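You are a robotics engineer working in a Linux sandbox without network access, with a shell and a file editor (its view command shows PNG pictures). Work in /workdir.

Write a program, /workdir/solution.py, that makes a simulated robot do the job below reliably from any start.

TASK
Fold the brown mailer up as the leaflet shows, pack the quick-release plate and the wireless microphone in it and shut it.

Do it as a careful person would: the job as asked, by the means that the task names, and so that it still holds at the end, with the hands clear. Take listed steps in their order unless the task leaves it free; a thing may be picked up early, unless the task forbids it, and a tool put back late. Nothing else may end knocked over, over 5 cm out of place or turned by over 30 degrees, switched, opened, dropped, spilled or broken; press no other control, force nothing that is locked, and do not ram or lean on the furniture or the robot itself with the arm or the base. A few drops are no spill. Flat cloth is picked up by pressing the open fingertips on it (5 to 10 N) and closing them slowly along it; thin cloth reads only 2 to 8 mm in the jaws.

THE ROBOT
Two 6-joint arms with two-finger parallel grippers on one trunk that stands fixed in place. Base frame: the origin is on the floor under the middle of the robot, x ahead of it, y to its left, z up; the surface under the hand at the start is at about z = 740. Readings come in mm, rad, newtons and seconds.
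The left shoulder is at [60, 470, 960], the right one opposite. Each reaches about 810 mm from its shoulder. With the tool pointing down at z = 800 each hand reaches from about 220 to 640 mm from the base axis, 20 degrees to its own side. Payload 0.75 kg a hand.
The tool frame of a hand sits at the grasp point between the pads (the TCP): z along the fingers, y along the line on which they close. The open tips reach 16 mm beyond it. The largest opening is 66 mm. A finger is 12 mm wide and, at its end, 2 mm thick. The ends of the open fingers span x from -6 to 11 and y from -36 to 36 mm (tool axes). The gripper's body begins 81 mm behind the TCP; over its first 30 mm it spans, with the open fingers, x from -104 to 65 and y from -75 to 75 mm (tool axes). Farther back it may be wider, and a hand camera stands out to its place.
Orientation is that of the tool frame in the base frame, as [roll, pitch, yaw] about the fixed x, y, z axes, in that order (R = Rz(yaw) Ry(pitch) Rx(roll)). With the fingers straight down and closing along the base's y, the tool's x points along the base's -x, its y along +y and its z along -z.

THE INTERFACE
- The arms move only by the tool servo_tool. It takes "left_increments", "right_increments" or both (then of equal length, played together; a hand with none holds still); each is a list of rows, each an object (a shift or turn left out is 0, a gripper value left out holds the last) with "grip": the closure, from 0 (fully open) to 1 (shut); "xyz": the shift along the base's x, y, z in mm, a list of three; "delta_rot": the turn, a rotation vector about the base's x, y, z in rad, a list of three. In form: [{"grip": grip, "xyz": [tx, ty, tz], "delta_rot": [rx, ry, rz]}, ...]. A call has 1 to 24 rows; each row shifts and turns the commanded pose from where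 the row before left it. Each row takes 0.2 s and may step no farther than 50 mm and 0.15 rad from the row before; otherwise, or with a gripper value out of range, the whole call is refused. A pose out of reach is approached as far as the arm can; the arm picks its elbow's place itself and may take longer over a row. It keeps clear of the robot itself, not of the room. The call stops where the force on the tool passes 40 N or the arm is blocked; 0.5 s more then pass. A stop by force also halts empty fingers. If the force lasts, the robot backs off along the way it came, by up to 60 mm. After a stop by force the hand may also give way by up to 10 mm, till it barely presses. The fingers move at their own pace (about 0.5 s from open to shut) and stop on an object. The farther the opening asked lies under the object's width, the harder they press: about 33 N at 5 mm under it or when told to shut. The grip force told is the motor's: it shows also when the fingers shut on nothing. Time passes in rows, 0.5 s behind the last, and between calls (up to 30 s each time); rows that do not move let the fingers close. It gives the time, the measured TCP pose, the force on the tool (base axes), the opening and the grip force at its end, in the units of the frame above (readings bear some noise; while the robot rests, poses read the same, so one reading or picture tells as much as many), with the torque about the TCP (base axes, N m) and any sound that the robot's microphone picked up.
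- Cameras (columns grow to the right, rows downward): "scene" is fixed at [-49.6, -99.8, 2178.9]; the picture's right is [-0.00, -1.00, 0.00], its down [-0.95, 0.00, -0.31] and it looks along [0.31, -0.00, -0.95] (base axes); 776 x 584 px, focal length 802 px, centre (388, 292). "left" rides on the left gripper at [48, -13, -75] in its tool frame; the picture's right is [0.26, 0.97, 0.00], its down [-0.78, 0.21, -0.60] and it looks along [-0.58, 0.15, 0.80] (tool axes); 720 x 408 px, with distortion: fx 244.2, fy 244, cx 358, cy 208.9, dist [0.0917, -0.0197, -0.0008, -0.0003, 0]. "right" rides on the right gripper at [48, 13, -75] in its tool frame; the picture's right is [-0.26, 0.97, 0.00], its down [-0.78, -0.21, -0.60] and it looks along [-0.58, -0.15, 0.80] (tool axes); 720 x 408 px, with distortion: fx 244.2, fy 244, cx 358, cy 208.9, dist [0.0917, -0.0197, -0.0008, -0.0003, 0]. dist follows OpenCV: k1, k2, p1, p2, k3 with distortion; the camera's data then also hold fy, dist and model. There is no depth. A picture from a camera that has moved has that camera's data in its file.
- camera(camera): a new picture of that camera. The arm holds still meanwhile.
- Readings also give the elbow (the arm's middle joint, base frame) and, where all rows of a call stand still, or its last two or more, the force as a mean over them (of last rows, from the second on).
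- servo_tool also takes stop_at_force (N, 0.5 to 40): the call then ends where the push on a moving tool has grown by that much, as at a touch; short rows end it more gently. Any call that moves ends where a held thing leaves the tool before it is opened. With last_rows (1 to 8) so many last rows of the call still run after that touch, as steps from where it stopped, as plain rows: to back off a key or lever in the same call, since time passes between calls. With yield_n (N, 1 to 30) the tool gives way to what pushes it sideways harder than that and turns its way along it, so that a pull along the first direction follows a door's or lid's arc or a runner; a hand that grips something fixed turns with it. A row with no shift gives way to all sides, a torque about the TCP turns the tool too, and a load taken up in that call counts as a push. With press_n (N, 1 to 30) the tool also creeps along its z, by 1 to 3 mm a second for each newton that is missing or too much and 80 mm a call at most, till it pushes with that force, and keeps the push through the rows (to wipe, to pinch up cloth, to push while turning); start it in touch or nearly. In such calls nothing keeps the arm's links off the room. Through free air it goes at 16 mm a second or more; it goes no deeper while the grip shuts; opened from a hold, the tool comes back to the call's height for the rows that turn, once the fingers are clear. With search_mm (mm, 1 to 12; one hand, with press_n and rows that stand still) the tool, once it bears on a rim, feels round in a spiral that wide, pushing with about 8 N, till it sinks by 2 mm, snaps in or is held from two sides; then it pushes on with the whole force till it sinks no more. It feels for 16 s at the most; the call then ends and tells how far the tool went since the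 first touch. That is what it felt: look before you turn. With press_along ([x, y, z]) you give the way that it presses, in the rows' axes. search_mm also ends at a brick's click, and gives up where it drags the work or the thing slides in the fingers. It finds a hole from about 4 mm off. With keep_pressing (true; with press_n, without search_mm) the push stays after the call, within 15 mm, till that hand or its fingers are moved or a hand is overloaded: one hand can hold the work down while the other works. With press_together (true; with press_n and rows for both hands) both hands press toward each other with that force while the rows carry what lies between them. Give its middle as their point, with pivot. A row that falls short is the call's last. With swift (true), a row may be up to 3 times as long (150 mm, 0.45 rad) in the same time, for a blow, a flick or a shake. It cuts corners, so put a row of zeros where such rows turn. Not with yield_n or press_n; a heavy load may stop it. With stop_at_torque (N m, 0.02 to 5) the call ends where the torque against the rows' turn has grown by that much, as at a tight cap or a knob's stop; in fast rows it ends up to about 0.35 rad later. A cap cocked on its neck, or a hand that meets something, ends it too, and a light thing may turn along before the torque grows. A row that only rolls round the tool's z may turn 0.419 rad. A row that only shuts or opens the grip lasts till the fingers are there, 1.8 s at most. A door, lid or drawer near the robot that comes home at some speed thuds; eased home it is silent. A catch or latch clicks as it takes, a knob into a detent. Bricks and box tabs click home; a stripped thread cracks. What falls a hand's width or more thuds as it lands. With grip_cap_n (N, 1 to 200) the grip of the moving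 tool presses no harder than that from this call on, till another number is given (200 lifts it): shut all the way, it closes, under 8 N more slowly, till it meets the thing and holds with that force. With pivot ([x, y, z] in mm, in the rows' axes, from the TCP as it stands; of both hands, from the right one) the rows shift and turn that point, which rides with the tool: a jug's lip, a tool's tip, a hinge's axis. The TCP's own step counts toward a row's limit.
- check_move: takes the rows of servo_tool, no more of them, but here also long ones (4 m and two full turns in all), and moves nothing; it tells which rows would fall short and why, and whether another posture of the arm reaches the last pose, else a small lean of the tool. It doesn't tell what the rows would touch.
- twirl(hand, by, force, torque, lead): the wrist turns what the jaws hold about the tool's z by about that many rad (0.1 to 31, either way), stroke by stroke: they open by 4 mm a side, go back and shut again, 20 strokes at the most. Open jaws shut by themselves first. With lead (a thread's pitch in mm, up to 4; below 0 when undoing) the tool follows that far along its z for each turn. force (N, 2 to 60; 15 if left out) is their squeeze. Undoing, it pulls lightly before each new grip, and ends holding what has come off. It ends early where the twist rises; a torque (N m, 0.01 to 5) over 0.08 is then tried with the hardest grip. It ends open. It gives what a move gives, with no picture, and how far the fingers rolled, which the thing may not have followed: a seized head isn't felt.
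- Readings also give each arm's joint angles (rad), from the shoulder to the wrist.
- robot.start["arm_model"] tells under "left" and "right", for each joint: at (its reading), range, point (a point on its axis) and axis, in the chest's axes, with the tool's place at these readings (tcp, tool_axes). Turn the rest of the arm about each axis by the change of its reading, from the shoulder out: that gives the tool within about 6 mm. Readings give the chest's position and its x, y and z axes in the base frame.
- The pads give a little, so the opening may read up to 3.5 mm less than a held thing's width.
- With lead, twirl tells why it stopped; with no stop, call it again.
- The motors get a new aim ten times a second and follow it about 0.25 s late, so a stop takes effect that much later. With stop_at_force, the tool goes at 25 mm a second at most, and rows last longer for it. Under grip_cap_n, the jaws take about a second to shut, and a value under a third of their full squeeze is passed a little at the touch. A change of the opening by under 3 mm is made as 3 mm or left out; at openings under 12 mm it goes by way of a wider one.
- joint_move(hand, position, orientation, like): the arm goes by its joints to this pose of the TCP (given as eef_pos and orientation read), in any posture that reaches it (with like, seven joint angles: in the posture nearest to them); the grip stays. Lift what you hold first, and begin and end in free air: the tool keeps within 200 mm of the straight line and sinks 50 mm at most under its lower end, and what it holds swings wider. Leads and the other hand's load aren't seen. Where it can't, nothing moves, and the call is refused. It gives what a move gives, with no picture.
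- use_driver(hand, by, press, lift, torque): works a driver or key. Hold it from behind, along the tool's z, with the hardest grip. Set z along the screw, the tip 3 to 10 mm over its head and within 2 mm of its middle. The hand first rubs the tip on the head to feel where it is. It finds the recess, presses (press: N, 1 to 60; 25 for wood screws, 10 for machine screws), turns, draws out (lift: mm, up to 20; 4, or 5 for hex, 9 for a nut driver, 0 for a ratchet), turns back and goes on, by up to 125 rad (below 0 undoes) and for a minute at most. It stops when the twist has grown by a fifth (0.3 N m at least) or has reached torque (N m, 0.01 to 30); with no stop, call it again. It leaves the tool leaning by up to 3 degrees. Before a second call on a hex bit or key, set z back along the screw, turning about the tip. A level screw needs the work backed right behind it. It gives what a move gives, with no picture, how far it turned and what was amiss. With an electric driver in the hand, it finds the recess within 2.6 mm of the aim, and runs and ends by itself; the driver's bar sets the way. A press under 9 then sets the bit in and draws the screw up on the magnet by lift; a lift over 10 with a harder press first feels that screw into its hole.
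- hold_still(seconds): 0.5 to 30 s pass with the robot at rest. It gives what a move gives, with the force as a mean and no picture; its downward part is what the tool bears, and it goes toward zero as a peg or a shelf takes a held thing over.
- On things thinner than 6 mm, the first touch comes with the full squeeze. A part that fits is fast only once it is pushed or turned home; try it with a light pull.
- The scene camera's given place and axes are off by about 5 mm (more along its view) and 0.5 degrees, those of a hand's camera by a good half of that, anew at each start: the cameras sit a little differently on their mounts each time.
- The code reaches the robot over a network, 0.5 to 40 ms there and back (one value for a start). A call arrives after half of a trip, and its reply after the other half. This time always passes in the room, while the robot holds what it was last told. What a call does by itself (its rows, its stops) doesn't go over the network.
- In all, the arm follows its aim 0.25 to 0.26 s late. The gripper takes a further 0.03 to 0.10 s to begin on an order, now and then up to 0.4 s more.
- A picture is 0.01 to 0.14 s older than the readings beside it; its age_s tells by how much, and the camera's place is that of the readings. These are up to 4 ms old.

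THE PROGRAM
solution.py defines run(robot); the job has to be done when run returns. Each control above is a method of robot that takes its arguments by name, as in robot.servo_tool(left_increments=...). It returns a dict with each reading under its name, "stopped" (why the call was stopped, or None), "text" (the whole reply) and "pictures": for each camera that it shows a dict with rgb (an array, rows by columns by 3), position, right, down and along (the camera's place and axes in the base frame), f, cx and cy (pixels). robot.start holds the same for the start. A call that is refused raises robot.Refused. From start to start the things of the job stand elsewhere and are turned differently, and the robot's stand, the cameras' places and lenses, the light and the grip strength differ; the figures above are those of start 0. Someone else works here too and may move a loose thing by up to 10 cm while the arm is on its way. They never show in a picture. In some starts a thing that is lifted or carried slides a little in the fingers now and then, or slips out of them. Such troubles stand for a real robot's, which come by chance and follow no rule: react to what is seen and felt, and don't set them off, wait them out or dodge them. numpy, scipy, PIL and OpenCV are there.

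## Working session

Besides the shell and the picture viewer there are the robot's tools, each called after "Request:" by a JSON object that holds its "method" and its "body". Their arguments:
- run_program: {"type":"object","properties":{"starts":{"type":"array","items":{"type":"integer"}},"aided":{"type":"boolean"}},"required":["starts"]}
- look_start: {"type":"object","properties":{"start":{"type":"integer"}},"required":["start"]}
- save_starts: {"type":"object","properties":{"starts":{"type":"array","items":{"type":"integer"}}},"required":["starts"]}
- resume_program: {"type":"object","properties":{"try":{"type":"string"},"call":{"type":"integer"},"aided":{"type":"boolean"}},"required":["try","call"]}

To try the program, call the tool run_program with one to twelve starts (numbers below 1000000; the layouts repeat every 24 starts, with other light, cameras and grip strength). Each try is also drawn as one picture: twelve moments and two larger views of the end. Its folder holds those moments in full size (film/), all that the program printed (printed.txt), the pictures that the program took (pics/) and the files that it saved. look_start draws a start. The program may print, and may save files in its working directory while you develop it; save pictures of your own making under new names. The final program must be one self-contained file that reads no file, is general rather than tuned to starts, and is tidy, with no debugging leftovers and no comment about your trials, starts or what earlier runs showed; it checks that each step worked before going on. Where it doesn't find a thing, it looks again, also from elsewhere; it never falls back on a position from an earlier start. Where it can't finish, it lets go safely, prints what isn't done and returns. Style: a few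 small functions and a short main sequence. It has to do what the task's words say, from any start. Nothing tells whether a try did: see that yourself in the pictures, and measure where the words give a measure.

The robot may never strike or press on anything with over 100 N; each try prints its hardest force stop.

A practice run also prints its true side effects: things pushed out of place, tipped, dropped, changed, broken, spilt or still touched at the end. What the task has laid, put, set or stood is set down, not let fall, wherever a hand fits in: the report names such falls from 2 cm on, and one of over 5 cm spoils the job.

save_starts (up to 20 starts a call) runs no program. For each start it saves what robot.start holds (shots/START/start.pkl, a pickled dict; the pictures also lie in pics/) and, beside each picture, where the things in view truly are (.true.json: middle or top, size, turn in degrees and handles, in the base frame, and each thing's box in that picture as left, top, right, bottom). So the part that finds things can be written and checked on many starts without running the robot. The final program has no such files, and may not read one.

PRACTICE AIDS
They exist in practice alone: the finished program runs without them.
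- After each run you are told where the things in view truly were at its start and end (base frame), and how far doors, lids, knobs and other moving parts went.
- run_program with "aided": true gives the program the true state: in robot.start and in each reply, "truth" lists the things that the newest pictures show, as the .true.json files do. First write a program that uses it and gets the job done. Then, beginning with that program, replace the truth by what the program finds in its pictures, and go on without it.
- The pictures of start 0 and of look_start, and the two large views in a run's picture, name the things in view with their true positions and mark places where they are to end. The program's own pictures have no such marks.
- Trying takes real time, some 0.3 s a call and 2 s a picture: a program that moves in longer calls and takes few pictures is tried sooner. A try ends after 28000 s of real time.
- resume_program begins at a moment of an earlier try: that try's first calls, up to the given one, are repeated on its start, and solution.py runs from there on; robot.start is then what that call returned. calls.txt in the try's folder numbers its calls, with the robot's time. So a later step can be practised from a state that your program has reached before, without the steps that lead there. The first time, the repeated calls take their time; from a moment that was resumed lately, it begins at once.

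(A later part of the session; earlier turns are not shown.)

Request:
{"method": "run_program", "body": {"starts": [48,57,62,53,61,68], "aided": true}}

```text
start 48: the program ran to its end; ended at 836 s after 479 calls; force stops 0; side effects: none; picture: runs/068_start48/film.png
truly, at the start (base frame, mm): brown mailer middle [332.0, -108.0, 741.0], turned -110.0 degrees; quick-release plate middle [480.0, 315.0, 748.0], turned 138.0 degrees; brown mailer inside top [336.0, -109.0, 743.0], turned -110.0 degrees; wireless microphone middle [400.0, -347.0, 749.0], turned 119.0 degrees; brown mailer left wall top middle [390.0, 47.0, 741.0], turned to 0.0 degrees (shut 90.0, open 0.0); brown mailer left outer wall middle [378.0, 14.0, 741.0], turned to 0.0 degrees (shut 90.0, open 0.0); brown mailer left inner wall middle [402.0, 79.0, 741.0], turned to 0.0 degrees (shut 90.0, open 0.0); brown mailer left front ear middle [289.0, 39.0, 741.0], turned to -0.0 degrees (shut 90.0, open 0.0); brown mailer left back ear middle [461.0, -25.0, 741.0], turned to 0.0 degrees (shut 90.0, open 0.0); brown mailer right back ear middle [376.0, -254.0, 741.0], turned to 0.0 degrees (shut 90.0, open 0.0); brown mailer right outer wall middle [287.0, -230.0, 741.0], turned to 0.0 degrees (shut 90.0, open 0.0); brown mailer right wall top middle [275.0, -262.0, 741.0], turned to 0.0 degrees (shut 90.0, open 0.0); brown mailer front wall middle [245.0, -76.0, 741.0], turned to 0.0 degrees (shut 90.0, open 0.0); brown mailer back wall middle [420.0, -140.0, 741.0], turned to -0.0 degrees (shut 90.0, open 0.0); brown mailer right inner wall middle [263.0, -295.0, 741.0], turned to 0.0 degrees (shut 90.0, open 0.0); brown mailer right lid wing middle [468.0, -276.0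, 741.0], turned to 0.0 degrees (shut 90.0, open 0.0)
truly, at the end (base frame, mm): brown mailer middle [357.0, -11.0, 741.0], turned -88.0 degrees; brown mailer right wall top middle [360.0, -106.0, 805.0], turned to 76.1 degrees (shut 90.0, open 0.0); brown mailer right outer wall middle [361.0, -110.0, 773.0], turned to 89.7 degrees (shut 90.0, open 0.0); brown mailer right inner wall middle [360.0, -103.0, 775.0], turned to 103.0 degrees (shut 90.0, open 0.0); brown mailer left wall top middle [353.0, 84.0, 805.0], turned to 78.2 degrees (shut 90.0, open 0.0); brown mailer left outer wall middle [353.0, 87.0, 773.0], turned to 89.7 degrees (shut 90.0, open 0.0); brown mailer left inner wall middle [353.0, 80.0, 775.0], turned to 101.0 degrees (shut 90.0, open 0.0); brown mailer left lid wing middle [354.0, 76.0, 779.0], turned to 89.1 degrees (shut 90.0, open 0.0); brown mailer lid middle [357.0, -11.0, 802.0], turned to 91.3 degrees (shut 90.0, open 0.0); brown mailer front wall middle [294.0, -14.0, 773.0], turned to 87.5 degrees (shut 90.0, open 0.0); brown mailer tuck flap middle [298.0, -14.0, 772.0], turned to 88.2 degrees (shut 90.0, open 0.0); brown mailer back wall middle [418.0, -9.0, 773.0], turned to 90.9 degrees (shut 90.0, open 0.0); leaflet middle [728.0, -425.0, 873.0], turned -100.0 degrees
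truly, parts that move: brown mailer left wall top turns from 90 (shut) to 0 (open) degrees: 0 at the start, -0.1 to 88.7 on the way, 78.2 at the end; brown mailer left outer wall turns from 90 (shut) to 0 (open) degrees: 0 at the start, -0.1 to 90.9 on the way, 89.7 at the end; brown mailer left inner wall turns from 90 (shut) to 0 (open) degrees: 0 at the start, 0 to 108.6 on the way, 101 at the end; brown mailer left front ear turns from 90 (shut) to 0 (open) degrees: -0 at the start, -16.4 to 171.8 on the way, 89.5 at the end; brown mailer left back ear turns from 90 (shut) to 0 (open) degrees: 0 at the start, -17.7 to 165.3 on the way, 89.5 at the end; brown mailer right back ear turns from 90 (shut) to 0 (open) degrees: 0 at the start, -16.4 to 166.5 on the way, 89.6 at the end; brown mailer right outer wall turns from 90 (shut) to 0 (open) degrees: 0 at the start, -0.1 to 93.6 on the way, 89.7 at the end; brown mailer right wall top turns from 90 (shut) to 0 (open) degrees: 0 at the start, -0.1 to 88.3 on the way, 76.1 at the end

start 57: the program ran to its end; ended at 271 s after 192 calls; force stops 0; side effects: none; picture: runs/068_start57/film.png
truly, at the start (base frame, mm): brown mailer middle [364.0, -14.0, 741.0], turned -54.0 degrees; quick-release plate middle [484.0, 354.0, 748.0], turned -145.0 degrees; brown mailer inside top [367.0, -12.0, 743.0], turned -54.0 degrees; wireless microphone middle [557.0, -251.0, 749.0], turned -14.0 degrees; brown mailer left back ear middle [367.0, 139.0, 741.0], turned to 0.0 degrees (shut 90.0, open 0.0); brown mailer left lid wing middle [450.0, 183.0, 741.0], turned to 0.0 degrees (shut 90.0, open 0.0); brown mailer left wall top middle [268.0, 120.0, 741.0], turned to 0.0 degrees (shut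 90.0, open 0.0); brown mailer left inner wall middle [248.0, 148.0, 741.0], turned to 0.0 degrees (shut 90.0, open 0.0); brown mailer left outer wall middle [288.0, 91.0, 741.0], turned to 0.0 degrees (shut 90.0, open 0.0); brown mailer back wall middle [439.0, 40.0, 741.0], turned to -0.0 degrees (shut 90.0, open 0.0); brown mailer lid middle [514.0, 93.0, 741.0], turned to -0.0 degrees (shut 90.0, open 0.0); brown mailer left front ear middle [218.0, 32.0, 741.0], turned to -0.0 degrees (shut 90.0, open 0.0); brown mailer tuck flap middle [585.0, 144.0, 741.0], turned to -0.0 degrees (shut 90.0, open 0.0); brown mailer front wall middle [288.0, -68.0, 741.0], turned to 0.0 degrees (shut 90.0, open 0.0); brown mailer right lid wing middle [579.0, 4.0, 741.0], turned to 0.0 degrees (shut 90.0, open 0.0); brown mailer right back ear middle [509.0, -60.0, 741.0], turned to 0.0 degrees (shut 90.0, open 0.0)
truly, at the end (base frame, mm): brown mailer middle [252.0, -4.0, 741.0], turned -60.0 degrees; quick-release plate middle [391.0, 431.0, 748.0], turned 147.0 degrees; brown mailer inside top [255.0, -2.0, 743.0], turned -60.0 degrees; wireless microphone middle [453.0, -299.0, 749.0], turned -6.0 degrees; brown mailer left outer wall middle [187.0, 108.0, 742.0], turned to 0.1 degrees (shut 90.0, open 0.0); brown mailer right front ear middle [233.0, -156.0, 742.0], turned to 1.2 degrees (shut 90.0, open 0.0); brown mailer left back ear middle [252.0, 136.0, 771.0], turned to 15.4 degrees (shut 90.0, open 0.0); brown mailer left wall top middle [170.0, 139.0, 742.0], turned to -0.2 degrees (shut 90.0, open 0.0); brown mailer right outer wall middle [316.0, -117.0, 742.0], turned to 0.6 degrees (shut 90.0, open 0.0); brown mailer right wall top middle [334.0, -147.0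, 742.0], turned to 1.0 degrees (shut 90.0, open 0.0); brown mailer right inner wall middle [351.0, -177.0, 744.0], turned to 1.1 degrees (shut 90.0, open 0.0); brown mailer left inner wall middle [153.0, 169.0, 741.0], turned to -0.0 degrees (shut 90.0, open 0.0); brown mailer left lid wing middle [307.0, 154.0, 847.0], turned to -15.3 degrees (shut 90.0, open 0.0); brown mailer right back ear middle [371.0, -75.0, 772.0], turned to 17.9 degrees (shut 90.0, open 0.0); brown mailer back wall middle [318.0, 34.0, 769.0], turned to 60.9 degrees (shut 90.0, open 0.0); brown mailer front wall middle [171.0, -50.0, 742.0], turned to 0.6 degrees (shut 90.0, open 0.0)
truly, parts that move: brown mailer left back ear turns from 90 (shut) to 0 (open) degrees: 0 at the start, 0 to 21.4 on the way, 15.4 at the end; brown mailer left lid wing turns from 90 (shut) to 0 (open) degrees: 0 at the start, -20.3 to 0.3 on the way, -15.3 at the end; brown mailer left wall top turns from 90 (shut) to 0 (open) degrees: 0 at the start, -1.6 to 2 on the way, -0.2 at the end; brown mailer left inner wall turns from 90 (shut) to 0 (open) degrees: 0 at the start, 0 to 1.2 on the way, -0 at the end; brown mailer left outer wall turns from 90 (shut) to 0 (open) degrees: 0 at the start, -4.3 to 0.4 on the way, 0.1 at the end; brown mailer back wall turns from 90 (shut) to 0 (open) degrees: -0 at the start, -0 to 132.8 on the way, 60.9 at the end; brown mailer lid turns from 90 (shut) to 0 (open) degrees: -0 at the start, -0.7 to 0.9 on the way, 0.4 at the end; brown mailer left front ear turns from 90 (shut) to 0 (open) degrees: -0 at the start, -0 to 0.5 on the way, 0.5 at the end
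FAIL far left hand out of reach, approached as far as the arm can

start 62: the program ran to its end; ended at 900 s after 540 calls; force stops 0; side effects: none; picture: runs/068_start62/film.png
truly, at the start (base frame, mm): brown mailer middle [396.0, -49.0, 741.0], turned 56.0 degrees; quick-release plate middle [394.0, 257.0, 748.0], turned 61.0 degrees; brown mailer inside top [393.0, -47.0, 743.0], turned 56.0 degrees; wireless microphone middle [299.0, -385.0, 749.0], turned -87.0 degrees; leaflet middle [601.0, -459.0, 873.0], turned -85.0 degrees; brown mailer left front ear middle [403.0, -202.0, 741.0], turned to -0.0 degrees (shut 90.0, open 0.0); brown mailer left inner wall middle [284.0, -213.0, 741.0], turned to 0.0 degrees (shut 90.0, open 0.0); brown mailer lid middle [244.0, 55.0, 741.0], turned to -0.0 degrees (shut 90.0, open 0.0); brown mailer left wall top middle [303.0, -185.0, 741.0], turned to 0.0 degrees (shut 90.0, open 0.0); brown mailer front wall middle [473.0, -101.0, 741.0], turned to 0.0 degrees (shut 90.0, open 0.0); brown mailer right lid wing middle [306.0, 147.0, 741.0], turned to 0.0 degrees (shut 90.0, open 0.0); brown mailer left outer wall middle [323.0, -156.0, 741.0], turned to 0.0 degrees (shut 90.0, open 0.0); brown mailer back wall middle [319.0, 4.0, 741.0], turned to -0.0 degrees (shut 90.0, open 0.0); brown mailer tuck flap middle [172.0, 105.0, 741.0], turned to -0.0 degrees (shut 90.0, open 0.0); brown mailer right back ear middle [390.0, 104.0, 741.0], turned to 0.0 degrees (shut 90.0, open 0.0); brown mailer left lid wing middle [181.0, -36.0, 741.0], turned to 0.0 degrees (shut 90.0, open 0.0)
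truly, at the end (base frame, mm): brown mailer right wall top middle [361.0, -103.0, 805.0], turned to 79.9 degrees (shut 90.0, open 0.0); brown mailer right outer wall middle [361.0, -107.0, 773.0], turned to 89.6 degrees (shut 90.0, open 0.0); brown mailer right inner wall middle [361.0, -100.0, 775.0], turned to 99.3 degrees (shut 90.0, open 0.0); brown mailer left wall top middle [357.0, 87.0, 805.0], turned to 80.5 degrees (shut 90.0, open 0.0); brown mailer left outer wall middle [357.0, 90.0, 773.0], turned to 89.6 degrees (shut 90.0, open 0.0); brown mailer left inner wall middle [358.0, 83.0, 775.0], turned to 98.8 degrees (shut 90.0, open 0.0); brown mailer left lid wing middle [358.0, 79.0, 779.0], turned to 89.1 degrees (shut 90.0, open 0.0); leaflet middle [610.0, -456.0, 873.0], turned -88.0 degrees; brown mailer lid middle [360.0, -8.0, 802.0], turned to 91.5 degrees (shut 90.0, open 0.0); brown mailer front wall middle [297.0, -9.0, 773.0], turned to 89.3 degrees (shut 90.0, open 0.0); brown mailer back wall middle [420.0, -7.0, 773.0], turned to 90.7 degrees (shut 90.0, open 0.0)
truly, parts that move: brown mailer left front ear turns from 90 (shut) to 0 (open) degrees: -0 at the start, -15.5 to 171.3 on the way, 89.5 at the end; brown mailer left inner wall turns from 90 (shut) to 0 (open) degrees: 0 at the start, 0 to 109.6 on the way, 98.8 at the end; brown mailer lid turns from 90 (shut) to 0 (open) degrees: -0 at the start, -2.5 to 91.5 on the way, 91.5 at the end; brown mailer left wall top turns from 90 (shut) to 0 (open) degrees: 0 at the start, 0 to 98.2 on the way, 80.5 at the end; brown mailer front wall turns from 90 (shut) to 0 (open) degrees: 0 at the start, 0 to 139.5 on the way, 89.3 at the end; brown mailer right lid wing turns from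 90 (shut) to 0 (open) degrees: 0 at the start, -0.2 to 102.6 on the way, 89.1 at the end; brown mailer left outer wall turns from 90 (shut) to 0 (open) degrees: 0 at the start, 0 to 90.4 on the way, 89.6 at the end; brown mailer back wall turns from 90 (shut) to 0 (open) degrees: -0 at the start, -0.1 to 138.9 on the way, 90.7 at the end

start 53: the program ran to its end; ended at 846 s after 500 calls; force stops 0; side effects: none; picture: runs/068_start53/film.png
truly, at the start (base frame, mm): brown mailer middle [357.0, 32.0, 741.0], turned -96.0 degrees; quick-release plate middle [603.0, 224.0, 748.0], turned 65.0 degrees; brown mailer inside top [361.0, 32.0, 743.0], turned -96.0 degrees; wireless microphone middle [421.0, -226.0, 749.0], turned 139.0 degrees; brown mailer left inner wall middle [378.0, 230.0, 741.0], turned to 0.0 degrees (shut 90.0, open 0.0); brown mailer left wall top middle [374.0, 196.0, 741.0], turned to 0.0 degrees (shut 90.0, open 0.0); brown mailer right wall top middle [340.0, -132.0, 741.0], turned to 0.0 degrees (shut 90.0, open 0.0); brown mailer right outer wall middle [343.0, -97.0, 741.0], turned to 0.0 degrees (shut 90.0, open 0.0); brown mailer left outer wall middle [371.0, 161.0, 741.0], turned to 0.0 degrees (shut 90.0, open 0.0); brown mailer right inner wall middle [336.0, -166.0, 741.0], turned to 0.0 degrees (shut 90.0, open 0.0); brown mailer left back ear middle [461.0, 144.0, 741.0], turned to 0.0 degrees (shut 90.0, open 0.0); brown mailer right front ear middle [253.0, -80.0, 741.0], turned to -0.0 degrees (shut 90.0, open 0.0); brown mailer right back ear middle [435.0, -99.0, 741.0], turned to 0.0 degrees (shut 90.0, open 0.0); brown mailer left front ear middle [279.0, 163.0, 741.0], turned to -0.0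 degrees (shut 90.0, open 0.0); brown mailer left lid wing middle [553.0, 122.0, 741.0], turned to 0.0 degrees (shut 90.0, open 0.0); brown mailer front wall middle [265.0, 42.0, 741.0], turned to 0.0 degrees (shut 90.0, open 0.0)
truly, at the end (base frame, mm): brown mailer middle [358.0, -9.0, 741.0], turned -90.0 degrees; brown mailer right wall top middle [358.0, -104.0, 805.0], turned to 80.1 degrees (shut 90.0, open 0.0); brown mailer right outer wall middle [358.0, -107.0, 773.0], turned to 89.6 degrees (shut 90.0, open 0.0); brown mailer right inner wall middle [358.0, -100.0, 775.0], turned to 99.2 degrees (shut 90.0, open 0.0); brown mailer right lid wing middle [359.0, -96.0, 779.0], turned to 89.1 degrees (shut 90.0, open 0.0); brown mailer left wall top middle [359.0, 86.0, 805.0], turned to 79.6 degrees (shut 90.0, open 0.0); brown mailer left outer wall middle [359.0, 90.0, 773.0], turned to 89.6 degrees (shut 90.0, open 0.0); brown mailer left inner wall middle [359.0, 82.0, 775.0], turned to 99.6 degrees (shut 90.0, open 0.0); brown mailer left lid wing middle [360.0, 78.0, 779.0], turned to 89.1 degrees (shut 90.0, open 0.0); brown mailer lid middle [359.0, -9.0, 802.0], turned to 91.5 degrees (shut 90.0, open 0.0); brown mailer front wall middle [297.0, -9.0, 773.0], turned to 89.2 degrees (shut 90.0, open 0.0); brown mailer tuck flap middle [300.0, -9.0, 772.0], turned to 88.1 degrees (shut 90.0, open 0.0); brown mailer back wall middle [420.0, -9.0, 773.0], turned to 90.7 degrees (shut 90.0, open 0.0)
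truly, parts that move: brown mailer left inner wall turns from 90 (shut) to 0 (open) degrees: 0 at the start, 0 to 110.8 on the way, 99.6 at the end; brown mailer left wall top turns from 90 (shut) to 0 (open) degrees: 0 at the start, 0 to 98.1 on the way, 79.6 at the end; brown mailer right wall top turns from 90 (shut) to 0 (open) degrees: 0 at the start, -0.2 to 97.6 on the way, 80.1 at the end; brown mailer right outer wall turns from 90 (shut) to 0 (open) degrees: 0 at the start, 0 to 92.9 on the way, 89.6 at the end; brown mailer left outer wall turns from 90 (shut) to 0 (open) degrees: 0 at the start, -0.1 to 90.4 on the way, 89.6 at the end; brown mailer right inner wall turns from 90 (shut) to 0 (open) degrees: 0 at the start, 0 to 108.7 on the way, 99.2 at the end; brown mailer left back ear turns from 90 (shut) to 0 (open) degrees: 0 at the start, -16.6 to 165.1 on the way, 89.5 at the end; brown mailer right front ear turns from 90 (shut) to 0 (open) degrees: -0 at the start, -16.3 to 171.9 on the way, 89.5 at the end

start 61: the program ran to its end; ended at 248 s after 177 calls; force stops 0; side effects: none; picture: runs/068_start61/film.png
truly, at the start (base frame, mm): brown mailer middle [287.0, -17.0, 741.0], turned -85.0 degrees; quick-release plate middle [507.0, 217.0, 748.0], turned 1.0 degrees; brown mailer inside top [291.0, -17.0, 743.0], turned -85.0 degrees; wireless microphone middle [451.0, -298.0, 749.0], turned 132.0 degrees; brown mailer right inner wall middle [305.0, -215.0, 741.0], turned to 0.0 degrees (shut 90.0, open 0.0); brown mailer right wall top middle [302.0, -181.0, 741.0], turned to 0.0 degrees (shut 90.0, open 0.0); brown mailer right back ear middle [389.0, -131.0, 741.0], turned to 0.0 degrees (shut 90.0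, open 0.0); brown mailer right outer wall middle [298.0, -146.0, 741.0], turned to 0.0 degrees (shut 90.0, open 0.0); brown mailer left back ear middle [367.0, 113.0, 741.0], turned to 0.0 degrees (shut 90.0, open 0.0); brown mailer left outer wall middle [275.0, 113.0, 741.0], turned to 0.0 degrees (shut 90.0, open 0.0); brown mailer left wall top middle [272.0, 147.0, 741.0], turned to 0.0 degrees (shut 90.0, open 0.0); brown mailer left inner wall middle [269.0, 181.0, 741.0], turned to 0.0 degrees (shut 90.0, open 0.0); brown mailer right lid wing middle [481.0, -110.0, 741.0], turned to 0.0 degrees (shut 90.0, open 0.0); brown mailer left lid wing middle [461.0, 110.0, 741.0], turned to 0.0 degrees (shut 90.0, open 0.0); brown mailer left front ear middle [184.0, 97.0, 741.0], turned to -0.0 degrees (shut 90.0, open 0.0); brown mailer back wall middle [380.0, -9.0, 741.0], turned to -0.0 degrees (shut 90.0, open 0.0)
truly, at the end (base frame, mm): brown mailer middle [268.0, -5.0, 741.0], turned -115.0 degrees; quick-release plate middle [389.0, 433.0, 748.0], turned -32.0 degrees; brown mailer inside top [272.0, -7.0, 743.0], turned -115.0 degrees; wireless microphone middle [392.0, -428.0, 749.0], turned -147.0 degrees; brown mailer right outer wall middle [214.0, -123.0, 742.0], turned to 0.1 degrees (shut 90.0, open 0.0); brown mailer left front ear middle [236.0, 144.0, 742.0], turned to 0.9 degrees (shut 90.0, open 0.0); brown mailer right wall top middle [199.0, -155.0, 742.0], turned to -0.0 degrees (shut 90.0, open 0.0); brown mailer left outer wall middle [323.0, 113.0, 742.0], turned to 0.6 degrees (shut 90.0, open 0.0); brown mailer left wall top middle [337.0, 144.0, 742.0], turned to 1.1 degrees (shut 90.0, open 0.0); brown mailer right back ear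 middle [280.0, -145.0, 771.0], turned to 14.5 degrees (shut 90.0, open 0.0); brown mailer left inner wall middle [352.0, 175.0, 744.0], turned to 1.2 degrees (shut 90.0, open 0.0); brown mailer right inner wall middle [184.0, -186.0, 742.0], turned to -0.0 degrees (shut 90.0, open 0.0); brown mailer right front ear middle [133.0, -78.0, 742.0], turned to 1.1 degrees (shut 90.0, open 0.0); brown mailer left back ear middle [382.0, 76.0, 772.0], turned to 15.8 degrees (shut 90.0, open 0.0); brown mailer back wall middle [337.0, -37.0, 769.0], turned to 62.1 degrees (shut 90.0, open 0.0); brown mailer front wall middle [184.0, 34.0, 742.0], turned to 0.2 degrees (shut 90.0, open 0.0)
truly, parts that move: brown mailer right inner wall turns from 90 (shut) to 0 (open) degrees: 0 at the start, -0.3 to 1.2 on the way, -0 at the end; brown mailer right wall top turns from 90 (shut) to 0 (open) degrees: 0 at the start, -1.6 to 1.6 on the way, -0 at the end; brown mailer right back ear turns from 90 (shut) to 0 (open) degrees: 0 at the start, 0 to 22.6 on the way, 14.5 at the end; brown mailer right outer wall turns from 90 (shut) to 0 (open) degrees: 0 at the start, -5.5 to 0.4 on the way, 0.1 at the end; brown mailer left back ear turns from 90 (shut) to 0 (open) degrees: 0 at the start, -6.5 to 43.3 on the way, 15.8 at the end; brown mailer left outer wall turns from 90 (shut) to 0 (open) degrees: 0 at the start, -0.1 to 7.1 on the way, 0.6 at the end; brown mailer left wall top turns from 90 (shut) to 0 (open) degrees: 0 at the start, 0 to 1.3 on the way, 1.1 at the end; brown mailer left inner wall turns from 90 (shut) to 0 (open) degrees: 0 at the start, 0 to 1.3 on the way, 1.2 at the end
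FAIL far right hand out of reach, approached as far as the arm can

start 68: the program ran to its end; ended at 906 s after 519 calls; force stops 1, the hardest at 40 N; side effects: return box flap is still touched; picture: runs/068_start68/film.png
truly, at the start (base frame, mm): brown mailer middle [373.0, -49.0, 741.0], turned 161.0 degrees; quick-release plate middle [310.0, 246.0, 748.0], turned -78.0 degrees; brown mailer inside top [371.0, -53.0, 743.0], turned 161.0 degrees; wireless microphone middle [484.0, -358.0, 749.0], turned 75.0 degrees; brown mailer right front ear middle [287.0, 77.0, 741.0], turned to -0.0 degrees (shut 90.0, open 0.0); brown mailer front wall middle [403.0, 38.0, 741.0], turned to 0.0 degrees (shut 90.0, open 0.0); brown mailer lid middle [313.0, -224.0, 741.0], turned to -0.0 degrees (shut 90.0, open 0.0); brown mailer back wall middle [342.0, -137.0, 741.0], turned to -0.0 degrees (shut 90.0, open 0.0); brown mailer left lid wing middle [417.0, -261.0, 741.0], turned to 0.0 degrees (shut 90.0, open 0.0); brown mailer left back ear middle [459.0, -176.0, 741.0], turned to 0.0 degrees (shut 90.0, open 0.0); brown mailer right outer wall middle [250.0, -7.0, 741.0], turned to 0.0 degrees (shut 90.0, open 0.0); brown mailer right wall top middle [217.0, 4.0, 741.0], turned to 0.0 degrees (shut 90.0, open 0.0); brown mailer tuck flap middle [284.0, -307.0, 741.0], turned to -0.0 degrees (shut 90.0, open 0.0); brown mailer right inner wall middle [184.0, 15.0, 741.0], turned to 0.0 degrees (shut 90.0, open 0.0); brown mailer right lid wing middle [208.0, -189.0, 741.0], turned to 0.0 degrees (shut 90.0, open 0.0); brown mailer left outer wall middle [496.0, -91.0, 741.0], turned to 0.0 degrees (shut 90.0, open 0.0)
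truly, at the end (base frame, mm): brown mailer middle [313.0, 131.0, 741.0], turned -95.0 degrees; quick-release plate middle [310.0, 164.0, 751.0], turned 85.0 degrees; brown mailer inside top [317.0, 131.0, 743.0], turned -95.0 degrees; wireless microphone middle [299.0, 94.0, 752.0], turned -97.0 degrees; brown mailer right lid wing middle [333.0, 27.0, 860.0], turned to 51.3 degrees (shut 90.0, open 0.0); brown mailer tuck flap middle [338.0, 129.0, 948.0], turned to 4.1 degrees (shut 90.0, open 0.0); brown mailer lid middle [360.0, 127.0, 863.0], turned to 11.8 degrees (shut 90.0, open 0.0); brown mailer right back ear middle [338.0, 33.0, 771.0], turned to 89.6 degrees (shut 90.0, open 0.0); brown mailer back wall middle [374.0, 126.0, 773.0], turned to 91.2 degrees (shut 90.0, open 0.0); brown mailer right wall top middle [305.0, 36.0, 805.0], turned to 80.6 degrees (shut 90.0, open 0.0); brown mailer right inner wall middle [305.0, 40.0, 775.0], turned to 98.6 degrees (shut 90.0, open 0.0); brown mailer right outer wall middle [305.0, 33.0, 773.0], turned to 89.6 degrees (shut 90.0, open 0.0); brown mailer right front ear middle [270.0, 39.0, 773.0], turned to 89.5 degrees (shut 90.0, open 0.0); brown mailer left lid wing middle [345.0, 222.0, 859.0], turned to 73.1 degrees (shut 90.0, open 0.0); brown mailer front wall middle [250.0, 136.0, 773.0], turned to 87.4 degrees (shut 90.0, open 0.0); brown mailer left back ear middle [354.0, 223.0, 771.0], turned to 89.6 degrees (shut 90.0, open 0.0)
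truly, parts that move: brown mailer right front ear turns from 90 (shut) to 0 (open) degrees: -0 at the start, -16.4 to 171 on the way, 89.5 at the end; brown mailer front wall turns from 90 (shut) to 0 (open) degrees: 0 at the start, 0 to 139.4 on the way, 87.4 at the end; brown mailer lid turns from 90 (shut) to 0 (open) degrees: -0 at the start, -1.5 to 11.8 on the way, 11.8 at the end; brown mailer back wall turns from 90 (shut) to 0 (open) degrees: -0 at the start, -0.1 to 138.8 on the way, 91.2 at the end; brown mailer left lid wing turns from 90 (shut) to 0 (open) degrees: 0 at the start, 0 to 134.5 on the way, 73.1 at the end; brown mailer left back ear turns from 90 (shut) to 0 (open) degrees: 0 at the start, -17.1 to 167.5 on the way, 89.6 at the end; brown mailer right outer wall turns from 90 (shut) to 0 (open) degrees: 0 at the start, -0.1 to 94.6 on the way, 89.6 at the end; brown mailer right wall top turns from 90 (shut) to 0 (open) degrees: 0 at the start, 0 to 95.1 on the way, 80.6 at the end
FAIL shut stopped in row 15 (right hand): the force on the tool passed its limit at 40 N (
```

```bash
cd /workdir; ls; ls src dev; wc -l src/*
```

```text
L.pkl
S.pkl
crop.py
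design.py
design2.py
design3.py
dev
geo.py
log.txt
maps.py
mk.sh
mkpar.py
mock.py
mock2.py
mock3.py
pics
pt.py
runs
shots
solution.py
src
start0
t1.py
t10.py
t11.py
t12.py
t13.py
t14.py
t15.py
t16.py
t2.py
t3.py
t4.py
t5.py
t6.py
t7.py
t8.py
t9.py
tr.py
v
dev:
base.py
cal.py
cam.py
ctl.py
dbg.py
e.py
e_back.py
e_front.py
fit.py
flat.py
hook.py
kin.py
lib.py
model.py
old_walls.py
par13.py
shape.py
steps.py
steps_v1.py
tru.py

src:
a_base.py
b_arm.py
c_things.py
d_see.py
e_steps.py
f_main.py
x_survey.py
   64 src/a_base.py
  244 src/b_arm.py
  132 src/c_things.py
  280 src/d_see.py
  428 src/e_steps.py
   23 src/f_main.py
   16 src/x_survey.py
 1187 total
```

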